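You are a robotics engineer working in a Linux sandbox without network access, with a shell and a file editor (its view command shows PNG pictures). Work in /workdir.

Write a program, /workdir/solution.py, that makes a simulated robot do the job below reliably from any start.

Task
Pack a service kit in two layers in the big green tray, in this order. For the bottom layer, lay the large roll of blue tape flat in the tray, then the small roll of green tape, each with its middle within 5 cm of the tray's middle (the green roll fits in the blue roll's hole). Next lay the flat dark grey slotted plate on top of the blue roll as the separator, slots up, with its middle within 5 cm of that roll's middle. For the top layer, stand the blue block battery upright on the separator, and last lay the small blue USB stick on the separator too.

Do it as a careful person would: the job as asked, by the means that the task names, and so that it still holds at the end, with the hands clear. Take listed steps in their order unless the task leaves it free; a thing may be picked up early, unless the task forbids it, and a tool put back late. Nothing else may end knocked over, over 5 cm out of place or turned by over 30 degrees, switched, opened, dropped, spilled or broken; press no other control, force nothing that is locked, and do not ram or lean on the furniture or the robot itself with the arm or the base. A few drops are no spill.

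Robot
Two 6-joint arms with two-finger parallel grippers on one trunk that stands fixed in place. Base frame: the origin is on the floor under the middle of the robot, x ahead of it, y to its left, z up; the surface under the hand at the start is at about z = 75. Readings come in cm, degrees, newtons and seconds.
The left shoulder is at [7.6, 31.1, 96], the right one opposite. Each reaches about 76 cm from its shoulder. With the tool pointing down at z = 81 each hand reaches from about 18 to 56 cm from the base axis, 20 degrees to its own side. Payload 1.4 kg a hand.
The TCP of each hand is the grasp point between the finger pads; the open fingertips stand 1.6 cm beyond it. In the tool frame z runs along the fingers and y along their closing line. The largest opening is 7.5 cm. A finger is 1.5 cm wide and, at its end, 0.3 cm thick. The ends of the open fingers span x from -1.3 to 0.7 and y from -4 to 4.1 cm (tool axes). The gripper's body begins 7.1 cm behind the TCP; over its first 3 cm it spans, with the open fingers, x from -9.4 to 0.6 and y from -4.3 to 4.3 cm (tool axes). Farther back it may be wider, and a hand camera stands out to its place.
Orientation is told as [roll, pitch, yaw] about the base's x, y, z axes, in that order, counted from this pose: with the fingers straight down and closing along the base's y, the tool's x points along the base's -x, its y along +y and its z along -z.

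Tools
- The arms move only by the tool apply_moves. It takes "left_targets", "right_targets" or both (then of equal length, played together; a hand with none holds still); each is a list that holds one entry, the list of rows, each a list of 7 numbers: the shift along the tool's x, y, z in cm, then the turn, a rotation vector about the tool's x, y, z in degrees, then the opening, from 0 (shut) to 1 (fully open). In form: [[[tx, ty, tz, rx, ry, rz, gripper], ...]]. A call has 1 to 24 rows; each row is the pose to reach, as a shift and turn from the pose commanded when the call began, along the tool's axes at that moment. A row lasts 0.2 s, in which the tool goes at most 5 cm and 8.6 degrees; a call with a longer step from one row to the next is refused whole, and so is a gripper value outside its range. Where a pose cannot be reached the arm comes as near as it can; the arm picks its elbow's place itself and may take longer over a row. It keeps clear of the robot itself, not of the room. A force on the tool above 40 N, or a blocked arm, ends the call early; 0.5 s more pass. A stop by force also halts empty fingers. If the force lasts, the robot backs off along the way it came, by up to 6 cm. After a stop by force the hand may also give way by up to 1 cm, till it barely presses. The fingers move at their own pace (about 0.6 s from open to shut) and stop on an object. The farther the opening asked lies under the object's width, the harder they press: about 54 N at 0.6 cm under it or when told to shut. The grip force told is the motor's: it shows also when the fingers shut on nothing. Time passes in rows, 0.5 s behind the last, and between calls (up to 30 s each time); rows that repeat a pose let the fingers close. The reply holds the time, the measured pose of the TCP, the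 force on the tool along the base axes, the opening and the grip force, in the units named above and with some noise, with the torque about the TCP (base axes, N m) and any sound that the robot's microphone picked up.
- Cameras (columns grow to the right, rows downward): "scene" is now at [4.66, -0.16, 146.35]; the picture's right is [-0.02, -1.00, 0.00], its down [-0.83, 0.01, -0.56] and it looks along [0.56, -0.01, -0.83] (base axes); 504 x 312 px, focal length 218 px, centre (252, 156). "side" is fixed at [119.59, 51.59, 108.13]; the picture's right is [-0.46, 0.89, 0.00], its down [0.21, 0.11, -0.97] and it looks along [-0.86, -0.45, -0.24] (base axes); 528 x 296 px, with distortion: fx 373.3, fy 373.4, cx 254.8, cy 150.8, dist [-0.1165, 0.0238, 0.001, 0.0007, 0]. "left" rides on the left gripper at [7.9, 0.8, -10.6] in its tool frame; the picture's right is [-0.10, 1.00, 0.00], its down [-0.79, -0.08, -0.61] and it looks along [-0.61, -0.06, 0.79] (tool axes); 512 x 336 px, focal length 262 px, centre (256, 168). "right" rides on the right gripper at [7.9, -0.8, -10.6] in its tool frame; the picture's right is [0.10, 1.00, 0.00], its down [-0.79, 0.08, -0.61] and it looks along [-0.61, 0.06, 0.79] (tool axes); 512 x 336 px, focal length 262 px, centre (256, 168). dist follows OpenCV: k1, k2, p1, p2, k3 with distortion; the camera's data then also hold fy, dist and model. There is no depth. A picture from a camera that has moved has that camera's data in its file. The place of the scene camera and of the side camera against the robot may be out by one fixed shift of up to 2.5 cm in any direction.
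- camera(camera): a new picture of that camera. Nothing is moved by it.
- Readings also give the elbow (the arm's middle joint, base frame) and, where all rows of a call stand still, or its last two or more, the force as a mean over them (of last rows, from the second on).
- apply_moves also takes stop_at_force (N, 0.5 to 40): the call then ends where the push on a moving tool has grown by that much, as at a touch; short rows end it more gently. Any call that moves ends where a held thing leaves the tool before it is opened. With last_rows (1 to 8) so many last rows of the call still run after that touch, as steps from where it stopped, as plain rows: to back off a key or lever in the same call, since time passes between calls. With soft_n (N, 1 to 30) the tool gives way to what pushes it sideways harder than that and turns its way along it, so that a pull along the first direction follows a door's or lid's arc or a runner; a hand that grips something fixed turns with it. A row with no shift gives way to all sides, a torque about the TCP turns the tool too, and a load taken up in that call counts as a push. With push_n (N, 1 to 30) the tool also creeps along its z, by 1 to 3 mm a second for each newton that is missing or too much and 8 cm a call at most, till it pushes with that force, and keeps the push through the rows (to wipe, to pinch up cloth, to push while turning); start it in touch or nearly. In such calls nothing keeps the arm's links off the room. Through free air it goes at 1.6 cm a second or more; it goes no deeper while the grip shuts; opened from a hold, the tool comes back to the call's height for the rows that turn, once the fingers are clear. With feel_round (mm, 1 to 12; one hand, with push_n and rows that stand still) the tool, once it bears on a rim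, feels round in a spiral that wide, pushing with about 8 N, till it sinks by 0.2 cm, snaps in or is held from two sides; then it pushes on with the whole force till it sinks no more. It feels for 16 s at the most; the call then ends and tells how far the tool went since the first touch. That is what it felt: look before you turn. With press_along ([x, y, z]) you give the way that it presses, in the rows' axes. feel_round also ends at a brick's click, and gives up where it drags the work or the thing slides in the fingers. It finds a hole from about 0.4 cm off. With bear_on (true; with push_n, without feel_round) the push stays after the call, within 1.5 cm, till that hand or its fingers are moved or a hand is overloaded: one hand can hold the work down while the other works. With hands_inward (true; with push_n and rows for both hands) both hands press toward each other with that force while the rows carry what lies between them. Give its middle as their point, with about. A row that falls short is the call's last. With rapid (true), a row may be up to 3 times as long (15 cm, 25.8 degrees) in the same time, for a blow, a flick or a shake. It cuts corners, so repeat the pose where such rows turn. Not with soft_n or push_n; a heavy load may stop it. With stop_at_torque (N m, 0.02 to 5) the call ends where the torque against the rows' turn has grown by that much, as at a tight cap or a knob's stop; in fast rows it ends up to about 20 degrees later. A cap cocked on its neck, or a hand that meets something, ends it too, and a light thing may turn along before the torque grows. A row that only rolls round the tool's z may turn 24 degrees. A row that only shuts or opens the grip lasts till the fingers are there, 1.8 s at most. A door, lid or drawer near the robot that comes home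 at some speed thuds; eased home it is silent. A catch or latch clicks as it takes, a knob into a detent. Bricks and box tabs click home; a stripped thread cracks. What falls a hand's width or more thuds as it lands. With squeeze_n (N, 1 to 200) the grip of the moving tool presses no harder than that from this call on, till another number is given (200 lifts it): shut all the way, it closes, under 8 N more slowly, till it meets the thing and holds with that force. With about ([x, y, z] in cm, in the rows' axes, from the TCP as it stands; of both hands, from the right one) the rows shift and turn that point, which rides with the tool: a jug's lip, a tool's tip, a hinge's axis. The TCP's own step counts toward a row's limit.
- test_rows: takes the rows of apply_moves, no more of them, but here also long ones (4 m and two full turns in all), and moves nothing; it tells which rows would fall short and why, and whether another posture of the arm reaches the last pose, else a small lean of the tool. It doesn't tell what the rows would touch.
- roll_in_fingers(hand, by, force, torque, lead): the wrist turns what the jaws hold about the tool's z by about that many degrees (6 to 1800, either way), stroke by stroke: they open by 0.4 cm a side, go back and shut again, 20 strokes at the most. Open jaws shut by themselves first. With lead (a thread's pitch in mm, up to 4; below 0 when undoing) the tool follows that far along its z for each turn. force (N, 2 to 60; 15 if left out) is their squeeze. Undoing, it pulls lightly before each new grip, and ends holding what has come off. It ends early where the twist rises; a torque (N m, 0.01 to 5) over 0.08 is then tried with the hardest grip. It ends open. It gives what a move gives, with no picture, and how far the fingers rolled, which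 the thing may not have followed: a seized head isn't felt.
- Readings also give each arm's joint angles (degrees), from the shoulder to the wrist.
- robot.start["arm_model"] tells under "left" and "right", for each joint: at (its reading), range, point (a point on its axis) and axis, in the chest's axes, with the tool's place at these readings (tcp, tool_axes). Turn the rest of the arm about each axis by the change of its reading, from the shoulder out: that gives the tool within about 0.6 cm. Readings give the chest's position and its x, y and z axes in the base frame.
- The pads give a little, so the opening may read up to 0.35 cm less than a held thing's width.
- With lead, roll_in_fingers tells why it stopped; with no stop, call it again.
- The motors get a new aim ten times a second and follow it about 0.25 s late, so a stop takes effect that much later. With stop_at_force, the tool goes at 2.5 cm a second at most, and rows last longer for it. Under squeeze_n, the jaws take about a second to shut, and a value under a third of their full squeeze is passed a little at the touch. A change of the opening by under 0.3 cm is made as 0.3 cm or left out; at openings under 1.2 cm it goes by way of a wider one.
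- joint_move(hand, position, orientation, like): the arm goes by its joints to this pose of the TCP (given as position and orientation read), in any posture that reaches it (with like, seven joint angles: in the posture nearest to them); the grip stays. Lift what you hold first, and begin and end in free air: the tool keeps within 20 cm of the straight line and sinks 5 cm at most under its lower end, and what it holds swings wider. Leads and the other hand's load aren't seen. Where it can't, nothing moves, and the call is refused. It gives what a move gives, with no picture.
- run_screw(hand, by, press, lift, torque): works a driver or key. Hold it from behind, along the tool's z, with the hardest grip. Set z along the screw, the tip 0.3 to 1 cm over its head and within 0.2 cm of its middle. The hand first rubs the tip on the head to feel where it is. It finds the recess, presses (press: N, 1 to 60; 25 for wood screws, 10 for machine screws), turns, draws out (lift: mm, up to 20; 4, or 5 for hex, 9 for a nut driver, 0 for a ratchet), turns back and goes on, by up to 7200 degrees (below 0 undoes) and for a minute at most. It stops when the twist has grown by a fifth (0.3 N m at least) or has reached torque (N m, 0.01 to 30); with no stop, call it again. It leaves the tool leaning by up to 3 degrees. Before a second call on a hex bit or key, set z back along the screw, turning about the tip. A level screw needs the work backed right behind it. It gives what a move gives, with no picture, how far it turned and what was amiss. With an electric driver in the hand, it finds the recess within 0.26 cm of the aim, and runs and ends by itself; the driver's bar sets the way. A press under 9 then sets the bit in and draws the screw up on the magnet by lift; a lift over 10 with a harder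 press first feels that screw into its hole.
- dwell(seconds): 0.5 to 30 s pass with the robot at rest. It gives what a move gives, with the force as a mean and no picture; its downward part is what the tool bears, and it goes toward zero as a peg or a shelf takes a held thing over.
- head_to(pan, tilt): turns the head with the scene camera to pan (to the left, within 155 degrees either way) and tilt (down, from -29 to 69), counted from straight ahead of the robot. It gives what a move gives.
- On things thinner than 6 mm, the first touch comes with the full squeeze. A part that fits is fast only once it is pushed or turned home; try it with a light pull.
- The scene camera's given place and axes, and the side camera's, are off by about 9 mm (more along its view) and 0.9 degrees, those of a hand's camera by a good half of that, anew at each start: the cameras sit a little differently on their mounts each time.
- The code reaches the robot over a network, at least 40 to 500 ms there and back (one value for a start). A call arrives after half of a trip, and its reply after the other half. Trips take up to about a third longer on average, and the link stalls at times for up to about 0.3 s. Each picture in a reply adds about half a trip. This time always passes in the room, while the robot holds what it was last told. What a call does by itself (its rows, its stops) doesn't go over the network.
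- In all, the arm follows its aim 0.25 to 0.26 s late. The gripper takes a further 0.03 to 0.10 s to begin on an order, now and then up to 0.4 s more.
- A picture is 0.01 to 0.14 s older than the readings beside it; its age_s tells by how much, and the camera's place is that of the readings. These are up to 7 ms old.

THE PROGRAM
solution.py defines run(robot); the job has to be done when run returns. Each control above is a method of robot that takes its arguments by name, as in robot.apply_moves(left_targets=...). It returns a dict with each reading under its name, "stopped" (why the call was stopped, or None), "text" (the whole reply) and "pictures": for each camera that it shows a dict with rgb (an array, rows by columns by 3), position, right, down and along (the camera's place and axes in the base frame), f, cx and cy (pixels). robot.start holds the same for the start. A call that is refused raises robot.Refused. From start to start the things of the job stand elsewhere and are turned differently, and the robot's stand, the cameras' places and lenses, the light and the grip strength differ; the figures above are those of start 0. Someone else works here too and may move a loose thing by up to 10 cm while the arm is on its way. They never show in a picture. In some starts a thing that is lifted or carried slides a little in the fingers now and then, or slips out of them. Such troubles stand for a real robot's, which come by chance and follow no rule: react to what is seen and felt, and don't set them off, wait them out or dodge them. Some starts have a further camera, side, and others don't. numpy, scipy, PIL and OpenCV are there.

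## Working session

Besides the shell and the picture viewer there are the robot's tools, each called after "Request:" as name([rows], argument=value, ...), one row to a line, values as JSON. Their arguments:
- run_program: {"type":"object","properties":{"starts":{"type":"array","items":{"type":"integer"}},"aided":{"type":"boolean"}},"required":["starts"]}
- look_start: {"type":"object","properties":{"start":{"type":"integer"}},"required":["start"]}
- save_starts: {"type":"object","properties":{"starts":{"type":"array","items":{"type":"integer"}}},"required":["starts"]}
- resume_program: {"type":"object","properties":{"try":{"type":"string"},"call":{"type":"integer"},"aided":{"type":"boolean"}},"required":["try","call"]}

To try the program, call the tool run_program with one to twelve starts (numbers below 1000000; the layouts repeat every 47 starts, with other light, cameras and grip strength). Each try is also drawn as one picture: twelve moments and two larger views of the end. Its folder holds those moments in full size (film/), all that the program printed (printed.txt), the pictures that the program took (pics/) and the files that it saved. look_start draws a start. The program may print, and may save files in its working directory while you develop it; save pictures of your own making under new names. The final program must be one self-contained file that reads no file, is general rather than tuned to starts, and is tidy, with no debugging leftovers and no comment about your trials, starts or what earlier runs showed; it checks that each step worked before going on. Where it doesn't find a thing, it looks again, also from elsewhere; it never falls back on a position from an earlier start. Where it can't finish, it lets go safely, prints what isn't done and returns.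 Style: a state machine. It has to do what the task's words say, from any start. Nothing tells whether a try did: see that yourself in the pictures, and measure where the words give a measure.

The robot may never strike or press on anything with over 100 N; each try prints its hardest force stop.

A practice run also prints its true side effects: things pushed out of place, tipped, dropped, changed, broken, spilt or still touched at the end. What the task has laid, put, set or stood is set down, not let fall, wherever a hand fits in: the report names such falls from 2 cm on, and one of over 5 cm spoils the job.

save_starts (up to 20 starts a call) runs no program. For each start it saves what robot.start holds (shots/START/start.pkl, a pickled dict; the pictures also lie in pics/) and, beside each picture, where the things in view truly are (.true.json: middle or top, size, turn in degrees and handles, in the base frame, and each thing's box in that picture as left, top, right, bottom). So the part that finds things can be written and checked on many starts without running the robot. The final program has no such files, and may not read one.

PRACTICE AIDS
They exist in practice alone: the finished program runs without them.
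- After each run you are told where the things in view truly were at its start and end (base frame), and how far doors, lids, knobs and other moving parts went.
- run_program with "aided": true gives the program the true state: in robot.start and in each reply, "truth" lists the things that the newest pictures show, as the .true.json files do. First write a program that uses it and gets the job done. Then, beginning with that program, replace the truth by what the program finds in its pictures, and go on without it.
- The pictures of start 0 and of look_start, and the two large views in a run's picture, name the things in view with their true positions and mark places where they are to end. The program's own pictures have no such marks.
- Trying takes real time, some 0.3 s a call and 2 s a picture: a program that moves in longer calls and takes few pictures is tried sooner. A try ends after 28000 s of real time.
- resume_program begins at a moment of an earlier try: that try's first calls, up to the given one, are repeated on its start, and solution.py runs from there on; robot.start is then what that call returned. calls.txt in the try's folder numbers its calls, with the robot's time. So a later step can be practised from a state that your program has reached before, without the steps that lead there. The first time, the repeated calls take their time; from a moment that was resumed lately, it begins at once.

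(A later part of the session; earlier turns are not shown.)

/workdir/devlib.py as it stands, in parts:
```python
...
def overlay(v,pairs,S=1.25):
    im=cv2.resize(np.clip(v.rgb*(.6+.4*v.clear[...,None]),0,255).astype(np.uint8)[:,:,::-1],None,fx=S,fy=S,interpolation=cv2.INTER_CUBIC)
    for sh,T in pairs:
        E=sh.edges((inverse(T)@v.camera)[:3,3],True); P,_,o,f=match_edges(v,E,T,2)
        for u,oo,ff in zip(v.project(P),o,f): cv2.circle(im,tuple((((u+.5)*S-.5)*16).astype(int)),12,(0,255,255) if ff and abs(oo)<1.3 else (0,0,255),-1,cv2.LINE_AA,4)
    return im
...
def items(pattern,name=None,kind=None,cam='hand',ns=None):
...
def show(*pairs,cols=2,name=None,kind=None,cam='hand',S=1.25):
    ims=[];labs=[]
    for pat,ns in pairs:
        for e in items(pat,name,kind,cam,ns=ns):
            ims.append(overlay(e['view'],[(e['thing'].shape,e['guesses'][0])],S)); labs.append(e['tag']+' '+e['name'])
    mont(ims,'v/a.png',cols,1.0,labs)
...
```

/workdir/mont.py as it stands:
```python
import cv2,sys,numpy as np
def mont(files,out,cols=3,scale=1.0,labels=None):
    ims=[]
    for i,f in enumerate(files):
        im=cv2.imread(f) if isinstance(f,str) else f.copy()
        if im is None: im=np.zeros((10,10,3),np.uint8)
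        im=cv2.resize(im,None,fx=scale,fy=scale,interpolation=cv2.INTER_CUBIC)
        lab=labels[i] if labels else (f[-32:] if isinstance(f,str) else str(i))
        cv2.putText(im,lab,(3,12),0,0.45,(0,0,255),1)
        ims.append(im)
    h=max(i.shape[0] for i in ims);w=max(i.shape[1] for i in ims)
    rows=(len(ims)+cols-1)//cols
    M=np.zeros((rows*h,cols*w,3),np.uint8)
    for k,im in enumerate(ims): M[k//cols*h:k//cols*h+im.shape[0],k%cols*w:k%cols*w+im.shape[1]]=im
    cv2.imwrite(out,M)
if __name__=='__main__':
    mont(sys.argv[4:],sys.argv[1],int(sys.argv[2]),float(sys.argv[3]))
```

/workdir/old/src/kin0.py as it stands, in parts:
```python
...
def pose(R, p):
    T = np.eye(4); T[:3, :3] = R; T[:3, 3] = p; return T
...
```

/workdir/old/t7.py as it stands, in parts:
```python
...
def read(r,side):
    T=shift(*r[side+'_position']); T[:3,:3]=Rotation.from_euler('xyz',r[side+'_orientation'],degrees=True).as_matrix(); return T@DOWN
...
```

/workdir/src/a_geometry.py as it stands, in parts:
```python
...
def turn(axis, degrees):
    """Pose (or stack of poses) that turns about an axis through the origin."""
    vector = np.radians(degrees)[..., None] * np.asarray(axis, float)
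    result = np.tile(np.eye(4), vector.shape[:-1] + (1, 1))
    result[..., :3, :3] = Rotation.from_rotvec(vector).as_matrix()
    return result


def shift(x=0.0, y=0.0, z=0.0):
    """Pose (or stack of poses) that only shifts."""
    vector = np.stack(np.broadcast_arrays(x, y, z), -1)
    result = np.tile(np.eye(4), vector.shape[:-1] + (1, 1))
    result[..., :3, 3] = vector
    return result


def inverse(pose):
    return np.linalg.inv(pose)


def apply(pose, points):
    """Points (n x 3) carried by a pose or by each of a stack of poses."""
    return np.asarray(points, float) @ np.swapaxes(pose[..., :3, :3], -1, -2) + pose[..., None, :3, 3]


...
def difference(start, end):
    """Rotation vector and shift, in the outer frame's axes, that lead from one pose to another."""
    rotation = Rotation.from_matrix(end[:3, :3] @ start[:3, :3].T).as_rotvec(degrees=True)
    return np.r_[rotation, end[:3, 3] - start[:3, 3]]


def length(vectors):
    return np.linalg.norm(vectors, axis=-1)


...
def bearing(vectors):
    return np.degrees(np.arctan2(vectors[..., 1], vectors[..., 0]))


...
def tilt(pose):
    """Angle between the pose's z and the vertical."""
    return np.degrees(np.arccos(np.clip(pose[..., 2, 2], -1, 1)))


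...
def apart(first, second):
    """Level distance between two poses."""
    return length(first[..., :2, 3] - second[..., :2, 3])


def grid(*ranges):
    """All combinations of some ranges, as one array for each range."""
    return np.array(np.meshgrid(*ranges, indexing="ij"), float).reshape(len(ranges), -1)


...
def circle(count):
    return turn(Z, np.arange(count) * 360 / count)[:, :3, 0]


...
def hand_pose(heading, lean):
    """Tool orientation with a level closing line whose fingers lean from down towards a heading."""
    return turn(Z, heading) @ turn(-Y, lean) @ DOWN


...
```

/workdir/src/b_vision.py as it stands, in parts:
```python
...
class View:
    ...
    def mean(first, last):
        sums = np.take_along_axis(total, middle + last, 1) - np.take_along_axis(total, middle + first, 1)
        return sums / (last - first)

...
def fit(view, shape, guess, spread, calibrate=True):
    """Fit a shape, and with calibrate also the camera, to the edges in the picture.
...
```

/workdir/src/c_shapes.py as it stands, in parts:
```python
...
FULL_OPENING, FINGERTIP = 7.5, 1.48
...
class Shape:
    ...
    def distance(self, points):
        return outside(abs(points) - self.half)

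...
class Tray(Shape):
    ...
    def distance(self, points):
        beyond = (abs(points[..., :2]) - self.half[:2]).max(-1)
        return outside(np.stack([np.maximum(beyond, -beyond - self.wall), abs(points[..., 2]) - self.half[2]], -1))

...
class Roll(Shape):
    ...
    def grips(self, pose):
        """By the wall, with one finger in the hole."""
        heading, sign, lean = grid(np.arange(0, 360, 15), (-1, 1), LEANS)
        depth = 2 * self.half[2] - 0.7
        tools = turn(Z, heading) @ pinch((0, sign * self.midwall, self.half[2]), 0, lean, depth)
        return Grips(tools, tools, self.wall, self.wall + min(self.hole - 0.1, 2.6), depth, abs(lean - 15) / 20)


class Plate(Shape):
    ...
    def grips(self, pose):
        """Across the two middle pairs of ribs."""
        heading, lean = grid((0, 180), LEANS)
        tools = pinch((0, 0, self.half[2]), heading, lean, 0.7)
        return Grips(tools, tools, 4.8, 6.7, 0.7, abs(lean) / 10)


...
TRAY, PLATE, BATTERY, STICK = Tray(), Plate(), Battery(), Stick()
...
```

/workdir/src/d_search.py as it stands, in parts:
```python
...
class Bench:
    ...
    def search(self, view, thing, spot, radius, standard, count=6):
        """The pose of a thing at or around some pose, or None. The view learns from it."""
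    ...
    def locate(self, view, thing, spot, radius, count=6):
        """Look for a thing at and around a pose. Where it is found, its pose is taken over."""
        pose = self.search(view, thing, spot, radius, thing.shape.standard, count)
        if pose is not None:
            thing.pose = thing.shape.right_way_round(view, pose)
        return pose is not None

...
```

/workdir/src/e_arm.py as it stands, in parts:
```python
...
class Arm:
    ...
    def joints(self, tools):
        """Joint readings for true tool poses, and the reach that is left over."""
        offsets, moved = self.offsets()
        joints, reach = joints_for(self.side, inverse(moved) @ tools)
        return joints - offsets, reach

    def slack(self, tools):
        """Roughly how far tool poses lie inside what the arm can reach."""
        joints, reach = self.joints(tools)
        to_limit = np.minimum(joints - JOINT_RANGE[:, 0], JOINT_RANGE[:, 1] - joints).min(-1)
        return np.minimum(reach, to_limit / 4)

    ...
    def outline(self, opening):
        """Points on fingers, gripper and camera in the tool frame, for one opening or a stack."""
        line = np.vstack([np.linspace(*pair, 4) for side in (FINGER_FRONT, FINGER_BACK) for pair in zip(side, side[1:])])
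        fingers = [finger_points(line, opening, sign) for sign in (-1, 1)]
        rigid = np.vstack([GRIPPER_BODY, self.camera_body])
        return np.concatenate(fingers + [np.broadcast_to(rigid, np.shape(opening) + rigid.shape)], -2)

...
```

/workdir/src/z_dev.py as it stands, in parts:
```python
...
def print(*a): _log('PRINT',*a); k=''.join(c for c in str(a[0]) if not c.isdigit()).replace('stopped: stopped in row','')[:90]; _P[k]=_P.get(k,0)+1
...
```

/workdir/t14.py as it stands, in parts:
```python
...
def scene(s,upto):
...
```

```bash
cd /workdir && cat lg.sh; for s in 66 52 80; do echo == $s; grep -n "PRINT" runs/015_start$s/log.txt; n=$(grep -n "USB stick, verify" runs/015_start$s/log.txt | head -1 | cut -d: -f1); sed -n "$((n-16)),$((n+10))p" runs/015_start$s/log.txt | cut -c1-200; done
```

```text
#!/bin/bash
# lg.sh run start from-pattern [to-pattern]
sed -n "/$3/,/${4:-^NEVER}/p" runs/$1_start$2/log.txt | grep -v "measure head.*True\|grip 7.50" | sed 's/  */ /g' | cut -c1-210
== 66
186:[320] PRINT USB stick, verify: it is not seen to lie as it should
[291]   grip 0.00 5.68
[291] CARRY USB stick
[294] SET_DOWN USB stick
[296]   heldfit none
[296]   measure hand slotted plate True 0.95/0.6/0.50/0 [56.57  8.22 78.4 ] yaw 48 tilt 0 ERR [0.27 0.42 0.  ] yaw 179 truetilt 0
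[298]   settle [-0.02  0.08  0.14]
[300]   heldfit 0.94/0.9/0.96/0 d [-0.38  0.9   0.88  0.33  0.07 -0.1 ] [57.79  4.71 80.31] yaw 94 tilt 1 ERR [-0.21  0.31  0.11] yaw 1 truetilt 1
[300]   measure hand slotted plate True 0.89/0.5/0.44/1 [56.54  8.3  78.4 ] yaw 47 tilt 0 ERR [0.24 0.5  0.  ] yaw 178 truetilt 0
[305]   settle [0.06 0.12 0.28]
[313]   touch [ 0.51 -0.56 -0.25  0.2   0.18  0.52]
[314]   grip 7.28 7.28
[315] VERIFY USB stick
[318]   grip 7.50 7.28
[320]   measure hand slotted plate True 0.93/0.9/0.82/0 [56.87  7.84 78.4 ] yaw 48 tilt 0 ERR [0.57 0.04 0.  ] yaw 179 truetilt 0
[320]   measure hand battery True 1.00/1.0/0.91/0 [57.88 11.22 81.28] yaw 43 tilt 4 ERR [ 0.68 -0.08 -0.02] yaw 172 truetilt 0
[320]   measure hand USB stick True 0.81/1.0/0.96/0 [58.04  4.75 79.26] yaw 103 tilt 41 ERR [ 0.24  0.05 -0.14] yaw 12 truetilt 0
[320] PRINT USB stick, verify: it is not seen to lie as it should
[320] RECOVER USB stick
[320] SURVEY USB stick
[323]   measure head green tray True 0.98/1.0/0.57/0 [57.91  9.8  78.5 ] yaw -11 tilt 0 ERR [ 0.71 -0.2   0.  ] yaw 1 truetilt 0
[323]   measure head slotted plate True 0.97/0.9/0.87/0 [56.89  7.6  78.4 ] yaw 50 tilt 0 ERR [ 0.59 -0.2   0.  ] yaw -179 truetilt 0
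[323] INSPECT USB stick
[326]   measure hand USB stick True 1.00/1.0/0.94/1 [57.63  4.54 79.35] yaw 90 tilt 0 ERR [-0.17 -0.16 -0.05] yaw -1 truetilt 0
[326] SURVEY USB stick
[328]   measure head green tray True 0.99/1.0/0.58/0 [57.91  9.8  78.5 ] yaw -11 tilt 0 ERR [ 0.71 -0.2   0.  ] yaw 1 truetilt 0
[328]   measure head slotted plate True 0.97/0.8/0.79/0 [56.89  7.61 78.4 ] yaw 50 tilt 0 ERR [ 0.59 -0.19  0.  ] yaw -179 truetilt 0
[328] FINISH USB stick
== 52
148:[231] PRINT USB stick, verify: it is not seen to lie as it should
[207]   grip 0.00 1.66
[207] CARRY USB stick
[210] SET_DOWN USB stick
[212]   heldfit 1.00/0.2/0.75/0 d [ 0.37 -0.05  0.16 -0.   -0.    0.08] [49.32  8.05 83.1 ] yaw 95 tilt 1 ERR [ 0.22 -0.55 -0.1 ] yaw -1 truetilt 2
[212]   measure hand slotted plate True 0.99/0.6/0.64/3 [50.23  9.43 78.4 ] yaw 52 tilt 0 ERR [ 0.03  0.73 -0.  ] yaw -179 truetilt 0
[217]   settle [ 0.08 -0.03  0.18]
[219]   heldfit 1.00/0.2/0.73/0 d [-0.27 -0.   -0.03 -0.    0.03 -0.03] [48.52  8.2  80.36] yaw 97 tilt 0 ERR [ 0.22 -0.5   0.36] yaw -1 truetilt 1
[219]   measure hand slotted plate True 0.89/0.6/0.49/0 [50.27  9.4  78.4 ] yaw 53 tilt 0 ERR [0.07 0.7  0.  ] yaw -178 truetilt 0
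[221]   settle [ 0.01 -0.07  0.  ]
[224]   touch [ 0.27 -0.55 -0.2   0.07  0.13  0.38]
[225]   grip 3.26 3.26
[226] VERIFY USB stick
[229]   grip 7.50 7.46
[231]   measure hand slotted plate True 0.93/0.8/0.76/0 [50.49  9.46 78.4 ] yaw 52 tilt 0 ERR [0.29 0.76 0.  ] yaw -179 truetilt 0
[231]   measure hand battery True 1.00/0.9/0.89/0 [52.8  10.02 81.3 ] yaw -130 tilt 0 ERR [0.3  0.72 0.  ] yaw 0 truetilt 0
[231]   measure hand USB stick True 1.00/1.0/0.90/0 [48.8   9.57 79.35] yaw 98 tilt 0 ERR [ 0.3   0.77 -0.05] yaw 0 truetilt 0
[231] PRINT USB stick, verify: it is not seen to lie as it should
[231] RECOVER USB stick
[231] SURVEY USB stick
[234]   measure head green tray True 1.00/1.0/0.64/0 [51.81 10.22 78.5 ] yaw -1 tilt 0 ERR [ 0.41 -0.28  0.  ] yaw -179 truetilt 0
[234]   measure head slotted plate True 0.93/0.9/0.86/0 [50.4   8.41 78.4 ] yaw 52 tilt 0 ERR [ 0.2  -0.29  0.  ] yaw -179 truetilt 0
[234] INSPECT USB stick
[237]   measure hand USB stick True 1.00/1.0/0.84/0 [48.29  8.37 79.35] yaw 98 tilt 0 ERR [-0.21 -0.43 -0.05] yaw 0 truetilt 0
[237] SURVEY USB stick
[239]   measure head green tray True 1.00/1.0/0.63/0 [51.8  10.21 78.5 ] yaw -1 tilt 0 ERR [ 0.4  -0.29  0.  ] yaw -179 truetilt 0
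[239]   measure head slotted plate True 0.97/0.8/0.80/0 [50.42  8.41 78.4 ] yaw 52 tilt 0 ERR [ 0.22 -0.29  0.  ] yaw -179 truetilt 0
[239] FINISH USB stick
== 80
73:[103] PRINT slotted plate, carry: the right arm: stopped in row 7 (right hand): the held thing left the tool; the commanded pose is now the measured one
117:[161] PRINT battery, grasp: the fingers did not get hold of it
176:[255] PRINT USB stick, verify: it is not seen to lie as it should
[231]   grip 0.00 1.69
[231] CARRY USB stick
[234] SET_DOWN USB stick
[236]   heldfit 1.00/0.2/0.48/0 d [-1.71 -0.02 -0.1  -0.01  0.36 -0.06] [40.62  3.63 82.69] yaw 91 tilt 1 ERR [ 0.02  0.43 -0.01] yaw 1 truetilt 3
[236]   measure hand slotted plate True 0.99/0.6/0.58/2 [42.26  5.04 78.4 ] yaw 47 tilt 0 ERR [0.16 0.64 0.  ] yaw -180 truetilt 0
[239]   settle [ 0.04 -0.01  0.09]
[241]   heldfit 1.00/0.2/0.63/0 d [-0.13  0.04 -0.1  -0.    0.03 -0.  ] [40.54  3.91 80.45] yaw 92 tilt 0 ERR [0.24 0.51 0.15] yaw 0 truetilt 2
[241]   measure hand slotted plate True 0.97/0.6/0.53/0 [42.41  4.9  78.4 ] yaw 47 tilt 0 ERR [0.31 0.5  0.  ] yaw -180 truetilt 0
[244]   settle [-0.04 -0.    0.02]
[248]   touch [ 0.54 -0.06  0.07  0.01  0.16  0.1 ]
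[249]   grip 3.27 3.28
[250] VERIFY USB stick
[253]   grip 7.50 7.49
[255]   measure hand slotted plate True 0.97/0.9/0.78/1 [42.18  4.79 78.4 ] yaw 47 tilt 0 ERR [-0.02  0.29  0.  ] yaw -180 truetilt 0
[255]   measure hand battery True 1.00/1.0/0.90/0 [42.64  8.22 81.3 ] yaw -132 tilt 0 ERR [-0.06  0.32  0.  ] yaw -0 truetilt 0
[255]   measure hand USB stick True 1.00/1.0/0.88/0 [40.67  2.29 79.35] yaw -88 tilt 0 ERR [ 0.07 -1.01 -0.05] yaw -180 truetilt 0
[255] PRINT USB stick, verify: it is not seen to lie as it should
[255] RECOVER USB stick
[255] SURVEY USB stick
[257]   measure head green tray True 1.00/1.0/0.45/0 [42.19  4.89 78.5 ] yaw 90 tilt 0 ERR [ 0.19 -0.11  0.  ] yaw 180 truetilt 0
[257]   measure head slotted plate True 0.89/0.9/0.82/0 [42.29  4.37 78.4 ] yaw 47 tilt 0 ERR [ 0.09 -0.13  0.  ] yaw 180 truetilt 0
[257] INSPECT USB stick
[261]   measure hand USB stick True 1.00/1.0/0.89/1 [40.48  3.48 79.35] yaw 92 tilt 0 ERR [-0.12  0.18 -0.05] yaw 0 truetilt 0
[261] SURVEY USB stick
[264]   measure head green tray True 1.00/1.0/0.44/0 [42.19  4.89 78.5 ] yaw 90 tilt 0 ERR [ 0.19 -0.11  0.  ] yaw 180 truetilt 0
[264]   measure head slotted plate True 0.91/0.8/0.76/0 [42.3   4.37 78.4 ] yaw 47 tilt 0 ERR [ 0.1  -0.13  0.  ] yaw 180 truetilt 0
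[264] FINISH USB stick
```

```bash
cd /workdir && cat devlib.py; n=$(grep -n "no way" runs/015_start70/log.txt | head -1 | cut -d: -f1); sed -n "$((n-8)),$((n+8))p" runs/015_start70/log.txt | cut -c1-200; grep -n -A12 "PLAN USB" runs/012_start23/log.txt | cut -c1-220 | head -40
```

```text
import glob,pickle,json,time
for f in sorted(glob.glob('src/[a-y]_*.py')): exec(compile(open(f).read(),f,'exec'))
from mont import mont
np.set_printoptions(precision=2,suppress=True,linewidth=200)
NAMES={'masking tape':BLUE_ROLL,'insulating tape':GREEN_ROLL,'memory tray':PLATE,'pass tray':TRAY,'block battery':BATTERY,'usb stick':STICK}
def truth(s):
    tr={t['name']:shift(*t['centre'])@turn(Z,t['yaw']) for f in glob.glob(f'shots/{s}/pics/000_*.true.json') for t in json.load(open(f))['things'] if t['name'] in NAMES}
    for n in tr: tr[n][2,3]=75+NAMES[n].half[2]
    return tr
def overlay(v,pairs,S=1.25):
    im=cv2.resize(np.clip(v.rgb*(.6+.4*v.clear[...,None]),0,255).astype(np.uint8)[:,:,::-1],None,fx=S,fy=S,interpolation=cv2.INTER_CUBIC)
    for sh,T in pairs:
        E=sh.edges((inverse(T)@v.camera)[:3,3],True); P,_,o,f=match_edges(v,E,T,2)
        for u,oo,ff in zip(v.project(P),o,f): cv2.circle(im,tuple((((u+.5)*S-.5)*16).astype(int)),12,(0,255,255) if ff and abs(oo)<1.3 else (0,0,255),-1,cv2.LINE_AA,4)
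    return im
def _read(r,side):
    T=shift(*r[side+'_position']); T[:3,:3]=Rotation.from_euler('xyz',r[side+'_orientation'],degrees=True).as_matrix(); return T@DOWN
def _mount(side): return shift(7.95,-.79*MIRROR[side],-10.63)@turn(Z,90-5.6*MIRROR[side])@turn(X,-37.75)
def _calib(pic,side):
    return fit(View(pic,_mount(side),Calibration([.4,.4,.4,.5,.5,.5])),Fingers(7.51),np.eye(4),np.zeros(6)).camera
def _jac(side,T):
    q=joints_for(side,T)[0]; T0=tool_at(side,q); return np.array([difference(T0,t) for t in tool_at(side,q+.1*np.eye(6))]).T*10
def _handview(pic,r,side,M,cal):
    T=_read(r,side); j=_jac(side,T); j[3:]-=_jac(side,shift(42,-30*MIRROR[side],85)@DOWN)[3:]; E=np.c_[j,np.eye(6)[:,3:]]
    T=nudge(E@cal.errors,T[:3,3])@T; v=View(pic,T@M,cal,E,T[:3,3])
    for sg in (-1,1): v.hide(apply(T,finger_points(np.vstack([FINGER_FRONT,FINGER_BACK]),r[side+'_grip_width'],sg)))
    v.hide(apply(T,box_points([5,6,.5])+[-4.4,0,-7.1]))
    return v
def _headview(pic):
    C=np.eye(4); C[:3]=np.array([pic[k] for k in('right','down','along','position')]).T
    return View(pic,C,Calibration([.7,.7,.7,1.5,1.5,1.5]))
SHAPE={'blue roll':BLUE_ROLL,'green roll':GREEN_ROLL,'slotted plate':PLATE,'green tray':TRAY,'battery':BATTERY,'USB stick':STICK}
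def items(pattern,name=None,kind=None,cam='hand',ns=None):
    for d in sorted(glob.glob('runs/'+pattern)):
        try: ds=pickle.load(open(d+'/ds.pkl','rb'))
        except FileNotFoundError: continue
        rec=pickle.load(open(d+'/rec.pkl','rb')); last=None
        for e in ds:
            if (name and e['name']!=name) or (kind and e['kind']!=kind) or (cam and (cam=='head')!=(len(e['doubt'])==6)) or (ns and e['n'] not in ns) or last==(e['n'],e['name'],e['kind']): continue
            last=(e['n'],e['name'],e['kind']); k=e['n']
            while not rec[k][2].get('pictures'): k-=1
            pic=list(rec[k][2]['pictures'].values())[0]; c=Calibration(np.ones(len(e['doubt']))); c.doubt=e["doubt"].copy(); c.drift*=0; c.doubt[-1,-1]+=.07*(len(c.doubt)==7 and d<"runs/009")
            v=View(pic,e['camera'],c,e['effect'],e['pivot']); v.clear=np.unpackbits(e['clear'])[:v.clear.size].reshape(v.clear.shape).copy()
            t=e['truth'].get(e['name']); e.setdefault('radius',15); e=dict(e,view=v,tag=f"{d[5:].replace('_start','.')}#{e['n']}",true=shift(*t['centre'])@turn(Z,t['yaw']) if t else None)
            b=Bench()
            for th in [b.tray]+b.kit: th.pose,th.packed,th.handled=e['known'][th.name]
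            e['bench']=b; e['thing']=[th for th in [b.tray]+b.kit if th.name==e['name']][0]
            yield e
def zoom(v,sh,T,R=60,S=3):
    im=overlay(v,[(sh,T)],S); u=(np.clip(v.project(T[:3,3]),0,[511,335])*S).astype(int); r=int(R*S)
    return np.ascontiguousarray(np.pad(im,((r,r),(r,r),(0,0)))[u[1]:u[1]+2*r,u[0]:u[0]+2*r])
def show(*pairs,cols=2,name=None,kind=None,cam='hand',S=1.25):
    ims=[];labs=[]
    for pat,ns in pairs:
        for e in items(pat,name,kind,cam,ns=ns):
            ims.append(overlay(e['view'],[(e['thing'].shape,e['guesses'][0])],S)); labs.append(e['tag']+' '+e['name'])
    mont(ims,'v/a.png',cols,1.0,labs)
def refit(e,standard=None,count=6):
    b,t,v=e['bench'],e['thing'],e['view']; m=b.mask(v,t); g=b.guesses(m,t,e['guesses'][0],e['radius'],count)
    tr=[(x,RESTING,0) for x in g+[b.below(t,e['guesses'][0])]]+([(x,TUMBLED,.12) for x in g+[e['guesses'][0]]] if t.handled else [])
    r=best_fit(m,t.shape,tr,standard or t.shape.standard,True)
    if r: r.colour=ColourMatch(m,t.shape).scores(r.pose[None])[0]; v.camera=r.camera
    return r
[178] SURVEY battery
[181]   measure head green tray True 0.99/1.0/0.56/0 [47.43  9.66 78.5 ] yaw -89 tilt 0 ERR [ 0.43 -0.34  0.  ] yaw 1 truetilt 0
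[181]   measure head slotted plate True 0.96/0.9/0.89/0 [46.42  7.79 78.4 ] yaw -149 tilt 0 ERR [ 0.32 -0.41 -0.  ] yaw -179 truetilt 0
[181] INSPECT USB stick
[184]   measure hand USB stick False none [ 81.   -32.86  75.45]
[184] INSPECT USB stick
[187]   measure hand USB stick True 1.00/1.0/0.92/0 [68.08 -6.83 75.45] yaw 151 tilt 0 ERR [-0.02 -0.03  0.05] yaw 1 truetilt 0
[187] PLAN USB stick
[187] PRINT USB stick, plan: there is no way to get at it
[187] RECOVER USB stick
[187] SURVEY USB stick
[189]   measure head green tray True 0.99/1.0/0.56/0 [47.42  9.66 78.5 ] yaw -89 tilt 0 ERR [ 0.42 -0.34  0.  ] yaw 1 truetilt 0
[189]   measure head slotted plate True 0.95/0.9/0.89/0 [46.41  7.79 78.4 ] yaw -149 tilt 0 ERR [ 0.31 -0.41 -0.  ] yaw -179 truetilt 0
[189] INSPECT USB stick
[192]   measure hand USB stick True 1.00/1.0/0.94/0 [68.07 -6.86 75.45] yaw 151 tilt 0 ERR [-0.03 -0.06  0.05] yaw 1 truetilt 0
[192] PLAN USB stick
[192] PRINT USB stick, plan: there is no way to get at it
308:[489] PLAN USB stick
309-[489]   plan right cost 9.91 lean 50.00 w 1.76 open 6.57 skew 24.00 q [ 23.42  81.31  32.06  21.35 111.06  20.67] [ 33.33  63.5   53.66  60.07  39.66 -83.67] place [2.5  0.7  0.95]
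310-[489] GRASP USB stick
311-[493]   confirm USB stick True none [68.03 -6.72 75.45] yaw 151 tilt 0 ERR [-0.07  0.08  0.05] yaw 1 truetilt 0
312-[494]   settle [-0.13 -0.02 -0.23]
313-[495]   settle [-0.04 -0.03  0.19]
314-[500]   touch [ 0.44 -1.02 -0.17  0.23  0.08 -0.02]
315-[501]   grip 0.00 1.70
316-[501] CARRY USB stick
317-[505] SET_DOWN USB stick
318-[507]   heldfit 1.00/0.2/0.00/0 d [-1.55 -0.88 -0.18 -0.13  0.24 -0.03] [43.73  5.85 82.88] yaw -60 tilt 3 ERR [-0.47  1.15 -0.12] yaw -0 truetilt 6
319-[507]   measure hand slotted plate True 0.94/0.5/0.44/1 [44.9   7.82 78.4 ] yaw -151 tilt 0 ERR [-0.    0.42 -0.  ] yaw 179 truetilt 0
320-[512]   settle [0.07 0.01 0.41]
```

```bash
cd /workdir && cat > t24.py <<'E'
exec(open('devlib.py').read())
show(('015_start70',[187,192]),cols=2)
im=cv2.imread('v/a.png')
e=next(items('015_start70',cam='head',ns=[189])); h=overlay(e['view'],[],2.5)
print(im.shape,h.shape)
w=min(im.shape[1],h.shape[1]); cv2.imwrite('v/a.png',np.vstack([im[:,:w],h[:,:w]]))
E
python3 t24.py
```

```text
(420, 1280, 3) (780, 1260, 3)
```

View /workdir/v/a.png

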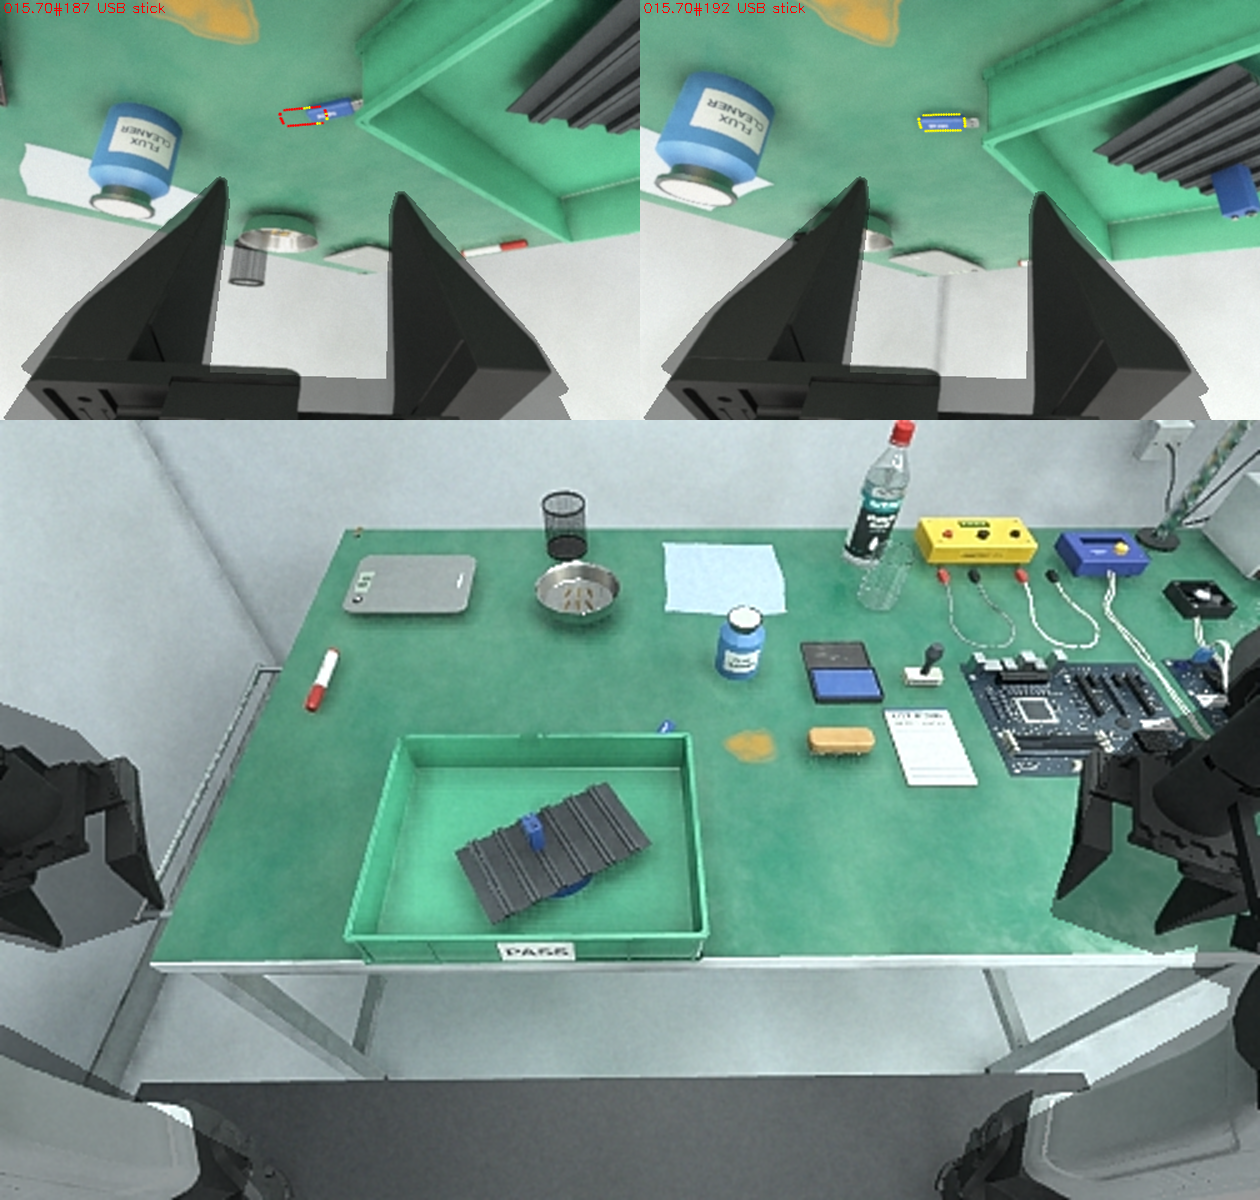

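```bash
cd /workdir && grep "cal \|cpu" runs/015_start70/log.txt runs/012_start23/log.txt; cat > t25.py <<'E'
import sys
src=open('t14.py').read().split("if __name__")[0]; exec(src)
j,b,t,a=scene(23,4)
import re
cal=[np.array(re.search(r'cal \[(.*)\]',l).group(1).split(),float) for l in open('runs/015_start70/log.txt') if 'cal [' in l][1]
for c in (0*cal,cal):
    a.calibration.errors=c
    g=t.shape.grips(t.pose); T=t.pose@g.approach
    sl=np.minimum(a.slack(T),a.slack(shift(z=9)@T)+1.2)
    P=apply(T,a.outline(g.opening)); room=b.distance(P,t).min(1)
    for lim in (.5,.2,0,-.3):
        k=np.where(sl>lim,room,-9).argmax(); print(lim,'room',room[k].round(2),'slack',sl[k].round(2),'lean',(180-tilt(T[k])).round(),'open',g.opening[k].round(1),'skew',length(difference(g.approach[k],g.hold[k])[:3]).round(),'worst pt',a.outline(g.opening[k])[b.distance(P[k],t).argmin()],a.joints(T[k])[0])
E
python3 t25.py
```

```text
runs/015_start70/log.txt:[258] cal [-0.   -0.02 -0.15 -2.81  0.49  1.67 -0.12]
runs/015_start70/log.txt:[258] cal [ 0.01  0.07 -0.08 -0.54  1.66 -0.99  0.46]
runs/015_start70/log.txt:[258] cpu 59.84
runs/012_start23/log.txt:[534] cal [-0.01 -0.03 -0.14 -2.75  0.69  1.37 -0.39]
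runs/012_start23/log.txt:[534] cal [-0.01  0.19  0.03 -1.42  0.86 -0.74 -0.21]
runs/012_start23/log.txt:[534] cpu 37.57
0.5 room 0.51 slack 0.88 lean 50.0 open 5.3 skew 24.0 worst pt [ 0.6 -3.  -7.1] [ 23.83  79.99  34.97  19.09 112.4   20.23]
0.2 room 0.51 slack 0.88 lean 50.0 open 5.3 skew 24.0 worst pt [ 0.6 -3.  -7.1] [ 23.83  79.99  34.97  19.09 112.4   20.23]
0 room 0.7 slack 0.11 lean 48.0 open 5.3 skew 24.0 worst pt [ 0.6 -3.  -7.1] [ 23.52  85.9   21.33  29.25 111.3   20.94]
-0.3 room 0.7 slack 0.11 lean 48.0 open 5.3 skew 24.0 worst pt [ 0.6 -3.  -7.1] [ 23.52  85.9   21.33  29.25 111.3   20.94]
0.5 room 0.51 slack 0.87 lean 50.0 open 5.3 skew 24.0 worst pt [ 0.6 -3.  -7.1] [ 23.22  80.57  34.95  18.91 110.3   20.77]
0.2 room 0.51 slack 0.87 lean 50.0 open 5.3 skew 24.0 worst pt [ 0.6 -3.  -7.1] [ 23.22  80.57  34.95  18.91 110.3   20.77]
0 room 0.7 slack 0.11 lean 48.0 open 5.3 skew 24.0 worst pt [ 0.6 -3.  -7.1] [ 22.92  86.48  21.28  29.1  109.23  21.46]
-0.3 room 0.7 slack 0.11 lean 48.0 open 5.3 skew 24.0 worst pt [ 0.6 -3.  -7.1] [ 22.92  86.48  21.28  29.1  109.23  21.46]
```

```bash
cd /workdir && cat > t26.py <<'E'
import sys
src=open('t14.py').read().split("if __name")[0]; exec(src)
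j,b,t,a=scene(23,4)
aside, lean, roll = grid(np.arange(-45, 61, 7.5), np.arange(30, 76, 2.5), np.arange(-120, 121, 15))
hands = hand_pose(bearing(t.pose[:3, 3] - a.base) + aside, lean) @ turn(Z, roll) @ shift(z=-FINGERTIP)
for off in (-.7,-2.2):
  for way in circle(12):
    ray = apply(t.pose,[[off,0,0]])[0] - np.outer(np.arange(0, 25, 0.2), way)
    x, y, _ = ray[(t.shape.distance(apply(inverse(t.pose), ray)) > 0.9).argmax()]
    starts = shift(x, y, 75.5) @ hands
    drags = shift(*np.outer(way, np.linspace(0, 5.5, 4)))
    R=[]
    for d in drags:
        T=d@starts; sl=np.minimum(a.slack(T),a.slack(shift(z=9)@T)+1.2); P=apply(T,a.outline(0.)); tips=a.outline(0.)[:,2]>-3
        room=np.minimum(b.distance(P,t).min(1),P[:,~tips,2].min(1)-75.5); R.append(np.where(sl>.5,room,-9))
    r=np.min(R,0); k=r.argmax(); print(off,way[:2],'room',r[k].round(2),aside[k],lean[k],roll[k],'start only',R[0].max().round(2), 'end clear',b.distance(apply(drags[-1]@t.pose,t.shape.hull),t).min().round(1))
E
python3 t26.py
```

```text
-0.7 [1. 0.] room 0.07 45.0 55.0 -45.0 start only 0.66 end clear 9.5
-0.7 [0.87 0.5 ] room 0.37 15.0 52.5 90.0 start only 1.26 end clear 8.8
-0.7 [0.5  0.87] room -0.04 15.0 50.0 75.0 start only 1.38 end clear 6.8
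-0.7 [0. 1.] room -0.03 22.5 50.0 75.0 start only 2.11 end clear 4.0
-0.7 [-0.5   0.87] room -0.05 45.0 57.5 -45.0 start only 2.2 end clear 1.3
-0.7 [-0.87  0.5 ] room -0.05 45.0 57.5 -45.0 start only 1.81 end clear 0.1
-0.7 [-1.  0.] room -0.04 30.0 55.0 -30.0 start only 1.81 end clear -0.1
-0.7 [-0.87 -0.5 ] room 0.32 22.5 50.0 105.0 start only 1.03 end clear 0.1
-0.7 [-0.5  -0.87] room 0.23 22.5 50.0 105.0 start only 0.78 end clear 1.3
-0.7 [-0. -1.] room 0.37 30.0 55.0 45.0 start only 0.56 end clear 4.0
-0.7 [ 0.5  -0.87] room -0.18 52.5 55.0 -60.0 start only 0.19 end clear 6.8
-0.7 [ 0.87 -0.5 ] room -0.14 45.0 50.0 -45.0 start only 0.19 end clear 8.8
-2.2 [1. 0.] room 0.2 22.5 47.5 -45.0 start only 0.96 end clear 9.5
-2.2 [0.87 0.5 ] room 0.68 7.5 50.0 90.0 start only 1.61 end clear 8.8
-2.2 [0.5  0.87] room 0.2 15.0 52.5 90.0 start only 1.92 end clear 6.8
-2.2 [0. 1.] room 0.01 22.5 52.5 90.0 start only 2.04 end clear 4.0
-2.2 [-0.5   0.87] room -0.11 37.5 50.0 -60.0 start only 2.15 end clear 1.3
-2.2 [-0.87  0.5 ] room -0.05 45.0 57.5 -45.0 start only 1.81 end clear 0.1
-2.2 [-1.  0.] room 0.15 22.5 47.5 -45.0 start only 1.56 end clear -0.1
-2.2 [-0.87 -0.5 ] room 0.8 15.0 47.5 105.0 start only 1.56 end clear 0.1
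-2.2 [-0.5  -0.87] room 0.32 22.5 50.0 105.0 start only 1.15 end clear 1.3
-2.2 [-0. -1.] room 0.32 22.5 50.0 105.0 start only 1.03 end clear 4.0
-2.2 [ 0.5  -0.87] room -0.12 37.5 50.0 -45.0 start only 0.39 end clear 6.8
-2.2 [ 0.87 -0.5 ] room -0.08 -7.5 40.0 -75.0 start only 0.19 end clear 8.8
```

```bash
cd /workdir && cat > t27.py <<'E'
exec(open('devlib.py').read())
A=[]
for pat in ('012_*','015_*'):
  for name in ('USB stick','battery','green roll'):
    seen=set()
    for e in items(pat,name,'rest'):
        if e['radius']!=15 or e['thing'].handled or e['tag'].split('#')[0] in seen: continue
        b,t,v=e['bench'],e['thing'],e['view']
        if e['true'] is None or not b.locate(v,t,e['true'],3): continue
        seen.add(e['tag'].split('#')[0])
        tt=e['truth']['green tray']; TT=shift(*tt['centre'])@turn(Z,tt['yaw'])
        d=lambda T,P:TRAY.distance(apply(inverse(T),P[None,:3,3]))[0]
        true=d(TT,e['true'])
        if true>14: continue
        f=fit(v,TRAY,b.tray.pose,np.array([0,0,1,.5,.5,0]),False)
        print(e['tag'],name,f'true {true:.1f} head err {d(b.tray.pose,t.pose)-true:.2f} hand err {d(f.pose,t.pose)-true:.2f} sup {f.support:.2f} seen {f.seen:.2f} moved {apart(f.pose,b.tray.pose):.2f}')
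        A.append([d(b.tray.pose,t.pose)-true,d(f.pose,t.pose)-true])
A=np.array(A); print(A.mean(0),A.std(0),abs(A).max(0))
E
python3 t27.py
```

```text
012.17#191 USB stick true 13.4 head err 0.17 hand err -0.16 sup 1.00 seen 0.28 moved 1.33
012.18#179 USB stick true 12.7 head err 0.26 hand err 0.26 sup 0.00 seen 0.00 moved 0.00
012.21#186 USB stick true 6.4 head err -0.12 hand err 0.16 sup 1.00 seen 0.25 moved 0.28
012.23#489 USB stick true 5.7 head err 0.16 hand err 0.03 sup 0.78 seen 0.28 moved 0.24
012.24#209 USB stick true 12.9 head err -0.06 hand err -0.06 sup 0.00 seen 0.00 moved 0.00
012.26#162 USB stick true 10.5 head err -0.25 hand err -0.08 sup 0.89 seen 0.19 moved 1.86
012.27#198 USB stick true 5.5 head err 0.18 hand err 0.01 sup 0.75 seen 0.36 moved 0.19
012.31#178 USB stick true 5.5 head err -0.30 hand err -0.09 sup 1.00 seen 0.23 moved 1.90
012.17#152 battery true 11.4 head err -0.28 hand err -0.03 sup 0.88 seen 0.26 moved 0.59
012.18#142 battery true 10.6 head err -0.16 hand err -0.10 sup 1.00 seen 0.23 moved 0.13
012.20#143 battery true 8.4 head err -0.40 hand err -0.09 sup 1.00 seen 0.26 moved 1.16
012.21#149 battery true 6.5 head err -0.44 hand err -0.08 sup 0.72 seen 0.25 moved 0.52
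012.22#149 battery true 5.9 head err -0.27 hand err -0.05 sup 1.00 seen 0.23 moved 0.47
012.23#448 battery true 6.2 head err -0.38 hand err -0.00 sup 0.98 seen 0.27 moved 0.38
012.24#168 battery true 5.3 head err 0.18 hand err 0.10 sup 1.00 seen 0.16 moved 0.36
012.27#161 battery true 10.8 head err -0.39 hand err -0.06 sup 1.00 seen 0.43 moved 0.53
012.17#52 green roll true 11.0 head err 0.39 hand err -0.07 sup 0.94 seen 0.20 moved 0.87
012.20#58 green roll true 10.2 head err 0.34 hand err -0.04 sup 1.00 seen 0.22 moved 1.12
012.21#45 green roll true 11.4 head err 0.63 hand err 0.05 sup 0.85 seen 0.25 moved 2.14
012.25#44 green roll true 12.2 head err 1.07 hand err 0.10 sup 1.00 seen 0.20 moved 1.77
015.49#201 USB stick true 8.4 head err -0.06 hand err -0.06 sup 0.00 seen 0.00 moved 0.00
015.51#189 USB stick true 5.3 head err -0.15 hand err 0.07 sup 0.90 seen 0.32 moved 0.62
015.52#173 USB stick true 11.0 head err 0.11 hand err 0.02 sup 1.00 seen 0.31 moved 0.31
015.66#249 USB stick true 4.7 head err 0.30 hand err 0.10 sup 0.99 seen 0.52 moved 0.61
015.70#187 USB stick true 5.7 head err -0.65 hand err 0.06 sup 0.89 seen 0.41 moved 0.69
015.75#170 USB stick true 5.1 head err -0.08 hand err 0.17 sup 1.00 seen 0.24 moved 0.42
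015.79#182 USB stick true 8.3 head err 0.97 hand err 0.23 sup 1.00 seen 0.27 moved 0.46
015.80#220 USB stick true 8.2 head err -0.36 hand err 0.01 sup 0.92 seen 0.25 moved 0.57
015.51#145 battery true 5.7 head err -0.42 hand err 0.14 sup 0.92 seen 0.26 moved 1.19
015.53#292 battery true 2.3 head err 0.35 hand err 0.65 sup 0.67 seen 0.24 moved 0.39
015.66#179 battery true 7.2 head err -0.10 hand err -0.48 sup 0.87 seen 0.36 moved 0.97
015.70#146 battery true 6.2 head err -0.26 hand err 0.17 sup 1.00 seen 0.24 moved 0.68
015.75#136 battery true 3.7 head err -0.34 hand err -0.13 sup 0.79 seen 0.23 moved 0.27
015.77#160 battery true 3.7 head err -0.41 hand err -0.48 sup 0.72 seen 0.25 moved 0.35
015.79#146 battery true 12.2 head err -0.11 hand err -0.70 sup 0.73 seen 0.24 moved 0.57
015.80#153 battery true 3.0 head err -0.25 hand err -2.11 sup 0.89 seen 0.23 moved 1.57
015.49#61 green roll true 13.9 head err 0.17 hand err 0.01 sup 1.00 seen 0.26 moved 0.46
015.52#44 green roll true 8.7 head err 0.69 hand err 0.05 sup 0.98 seen 0.30 moved 0.65
015.53#187 green roll true 5.8 head err 0.22 hand err 0.02 sup 1.00 seen 0.28 moved 0.80
015.80#45 green roll true 7.4 head err 0.28 hand err -0.03 sup 0.98 seen 0.27 moved 0.51
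[ 0.01 -0.06] [0.39 0.39] [1.07 2.11]
```

```bash
cd /workdir && ./lg.sh 015 75 "PLAN USB" | head -50; echo; ./lg.sh 015 53 "CARRY blue" "INSPECT green" | grep -v "INSPECT\|settle" | head -60
```

```text
[170] PLAN USB stick
[170] plan right cost 2.35 lean 25.00 w 1.76 open 4.36 skew 0.00 q [ 2.6 67. 49.91 43.63 74.59 -31.14] [ 35.11 43.56 84.18 44.85 111.88 69.14] place [-2.23 -0.65 0.95]
[170] GRASP USB stick
[174] confirm USB stick True 1.00/1.0/0.98/0 [ 62.23 -24.8 75.45] yaw 37 tilt 0 ERR [ 0.03 -0.4 0.05] yaw -0 truetilt 0
[175] settle [ 0.08 -0.16 0.02]
[180] settle [0.36 0.04 0.57]
[189] touch [ 0.14 -0.57 0.16 0.09 0.04 -0.19]
[190] grip 0.00 1.67
[190] CARRY USB stick
[193] SET_DOWN USB stick
[195] heldfit 0.94/0.4/0.81/0 d [ 0.24 0.31 -0.23 -0. -0. -0.1 ] [45.29 -6.22 82.69] yaw -35 tilt 1 ERR [-0.01 0.08 -0.01] yaw 0 truetilt 1
[195] measure hand slotted plate True 0.88/0.4/0.43/2 [45.2 -2.18 78.4 ] yaw 32 tilt 0 ERR [-1.3 2.42 0. ] yaw 180 truetilt 0
[195] PRINT USB stick, set_down: the slotted plate is not where it was
[195] RECOVER USB stick
[196] CARRY USB stick
[199] SET_DOWN USB stick
[201] heldfit 1.00/0.4/0.77/0 d [ 0.09 0.12 0.03 0.02 0. -0.01] [43.83 -3.75 82.81] yaw -36 tilt 1 ERR [0.03 0.15 0.21] yaw -1 truetilt 0
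[201] measure hand slotted plate True 0.97/0.6/0.52/0 [46.69 -4.58 78.4 ] yaw 31 tilt 0 ERR [0.19 0.02 0. ] yaw 179 truetilt 0
[201] PRINT USB stick, set_down: the slotted plate is not where it was
[201] RECOVER USB stick
[202] CARRY USB stick
[205] SET_DOWN USB stick
[207] heldfit 1.00/0.4/0.83/0 d [ 0.06 -0.11 0.13 -0.02 0.01 -0.01] [ 62.37 -24.44 79.17] yaw 37 tilt 1 ERR [-0.03 -0.24 0.17] yaw 0 truetilt 1
[212] settle [ 0.18 -0.02 0.31]
[214] heldfit 1.00/0.4/0.82/0 d [ 0.06 -0.05 -0.08 -0.01 -0.01 0.01] [ 61.94 -24.52 76.36] yaw 37 tilt 0 ERR [ 0.04 -0.12 0.26] yaw -0 truetilt 1
[219] settle [-0.01 -0. -0.06]
[225] touch [ 0.19 -0.18 0.26 -0. 0.02 0.18]
[226] grip 3.27 3.26
[227] VERIFY USB stick
[232] measure hand USB stick True 1.00/1.0/0.93/0 [ 62.26 -24.44 75.45] yaw 37 tilt 0 ERR [ 0.06 -0.14 0.05] yaw -1 truetilt 0
[232] SURVEY USB stick
[234] INSPECT USB stick
[237] measure hand USB stick True 1.00/1.0/0.90/0 [ 62.12 -24.5 75.45] yaw 37 tilt 0 ERR [-0.08 -0.2 0.05] yaw -1 truetilt 0
[237] PLAN USB stick
[237] plan right cost 3.68 lean 30.00 w 1.76 open 6.57 skew 24.00 q [ 0.3 70.86 42.41 52.54 62.69 -56.98] [ 37.07 43.22 85.57 43.35 117.08 70.56] place [-2.23 -0.65 0.95]
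[237] GRASP USB stick
[241] confirm USB stick True 1.00/1.0/1.00/0 [ 62.2 -24.52 75.45] yaw 37 tilt 0 ERR [-0. -0.22 0.05] yaw -1 truetilt 0
[242] settle [0.08 0.05 0.23]
[243] settle [-0.15 -0.04 -0.19]
[250] touch [ 0.13 0.11 -0.12 -0.05 0.02 -0.24]
[251] grip 0.00 1.67
[251] CARRY USB stick
[254] SET_DOWN USB stick
[256] heldfit 1.00/0.3/0.76/0 d [ 0.28 0.4 -0.09 0.11 -0.04 -0.14] [45.45 -6.2 82.55] yaw -36 tilt 1 ERR [ 0.05 0.2 -0.05] yaw 0 truetilt 1
[256] measure hand slotted plate True 0.81/0.5/0.50/11 [47.12 -4.91 78.4 ] yaw 32 tilt 0 ERR [ 0.62 -0.31 -0. ] yaw -180 truetilt 0
[257] settle [-0.05 0.01 0.02]
[259] heldfit 1.00/0.3/0.78/0 d [ 0.05 0.12 0.14 -0.01 0. -0.01] [45.61 -6.66 80.53] yaw -35 tilt 1 ERR [ 0.41 -0.16 0.63] yaw 1 truetilt 1
[259] measure hand slotted plate True 0.86/0.5/0.38/3 [47.09 -4.8 78.4 ] yaw 32 tilt 0 ERR [ 0.59 -0.2 0. ] yaw -180 truetilt 0
[262] settle [-0.01 0.02 0.08]
[270] touch [ 0.16 -1.14 0.04 0.31 0.14 0.43]

[16] CARRY blue roll
[18] STOP stopped in row 7 (left hand): the held thing left the tool; the commanded pose is now the measured one [51.18, 23.12, 87.04] [26.24, -41.89, 99.83] 0.00 7.49
[18] PRINT blue roll, carry: the left arm: stopped in row 7 (left hand): the held thing left the tool; the commanded pose is now the measured one
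[18] RECOVER blue roll
[19] SURVEY blue roll
[21] measure head blue roll False none None
[26] measure hand blue roll False none [51.28 18.35 76.65]
[31] measure hand blue roll False none [ 66.12 -41.54 76.25]
[34] measure hand blue roll False none [ 73.56 -26.66 76.25]
[38] measure hand blue roll False none [54.34 25.42 76.65]
[41] measure hand blue roll False none [56. 10. 76.25]
[44] measure hand blue roll False none [44. 26. 76.65]
[47] measure hand blue roll False none [48. 6. 76.65]
[50] measure hand blue roll False none [56. 2. 76.25]
[53] measure hand blue roll False none [36. 26. 76.65]
[56] measure hand blue roll False none [40. 34. 76.25]
[59] measure hand blue roll False none [28. 18. 76.65]
[63] measure hand blue roll False none [52. -6. 76.65]
[67] measure hand blue roll False none [28. 26. 76.65]
[70] measure hand blue roll False none [28. 10. 76.65]
[73] measure hand blue roll False none [32. 34. 76.25]
[76] measure hand blue roll False none [ 44. -10. 76.65]
[81] measure hand blue roll False none [ 60. -10. 76.25]
[84] measure hand blue roll False none [20. 22. 76.65]
[87] measure hand blue roll False none [24. 2. 76.65]
[90] measure hand blue roll False none [ 36. -10. 76.65]
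[93] measure hand blue roll False none [ 52. -14. 76.65]
[96] measure hand blue roll False none [28. -6. 76.65]
[100] measure hand blue roll False none [44. 18. 76.65]
[103] measure hand blue roll False none [24. 46. 76.25]
[107] measure hand blue roll False none [20. -6. 76.65]
[110] measure hand blue roll False none [ 28. -14. 76.65]
[115] measure hand blue roll False none [ 52. -22. 76.25]
[118] measure hand blue roll False none [ 44. -22. 76.25]
[122] measure hand blue roll False none [64. 18. 76.25]
[126] measure hand blue roll False none [ 36. -22. 76.25]
[130] measure hand blue roll False none [60. 30. 76.25]
[133] measure hand blue roll False none [64. 10. 76.25]
[136] measure hand blue roll False none [36. 18. 76.65]
[139] measure hand blue roll False none [ 28. -22. 76.25]
[142] measure hand blue roll False none [40. 6. 76.65]
[146] measure hand blue roll False none [ 48. -30. 76.25]
[150] measure hand blue roll True 0.80/0.5/0.62/0 [53.73 24.76 79.71] yaw -13 tilt 51 ERR [ 0.23 -0.24 -0.39] yaw 65 truetilt 51
[153] measure hand blue roll True 0.97/1.0/1.00/0 [53.55 24.87 80.06] yaw -13 tilt 51 ERR [ 0.05 -0.13 -0.04] yaw 65 truetilt 51
[153] PLAN blue roll
[153] plan left cost 2.33 lean 14.09 w 1.80 open 4.40 skew 0.00 q [-5.74 62.57 52.94 63.74 75.99 15.4 ] [ 32.58 26.18 140.62 -33.4 91.83 1.23] place [ 0. 0. -1.85]
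[153] GRASP blue roll
[157] confirm blue roll True 0.81/0.8/0.85/0 [53.54 25.03 80.01] yaw -13 tilt 51 ERR [ 0.04 0.03 -0.09] yaw 65 truetilt 51
[160] grip 0.00 1.84
[160] CARRY blue roll
[163] SET_DOWN blue roll
[165] heldfit 0.99/0.7/0.34/0 d [-0.98 -0.84 0.05 0.29 0.01 0.13] [37.2 5.13 79.49] yaw -45 tilt 0 ERR [ 0. -0.37 0.09] yaw 86 truetilt 1
[168] heldfit 0.99/0.7/0.34/0 d [ 0.01 -0.1 0. -0.01 0.01 -0. ] [36.96 4.9 77.83] yaw -45 tilt 0 ERR [-0.04 -0.4 0.03] yaw 87 truetilt 1
[175] touch [-0.29 -0.28 0.1 0.21 -0.18 0.14]
[176] grip 3.44 3.42
[177] VERIFY blue roll
[182] measure hand blue roll True 1.00/1.0/1.00/1 [37.4 4.77 76.65] yaw -45 tilt 0 ERR [ 0.1 -0.23 0.05] yaw 86 truetilt 0
[182] SURVEY blue roll
```

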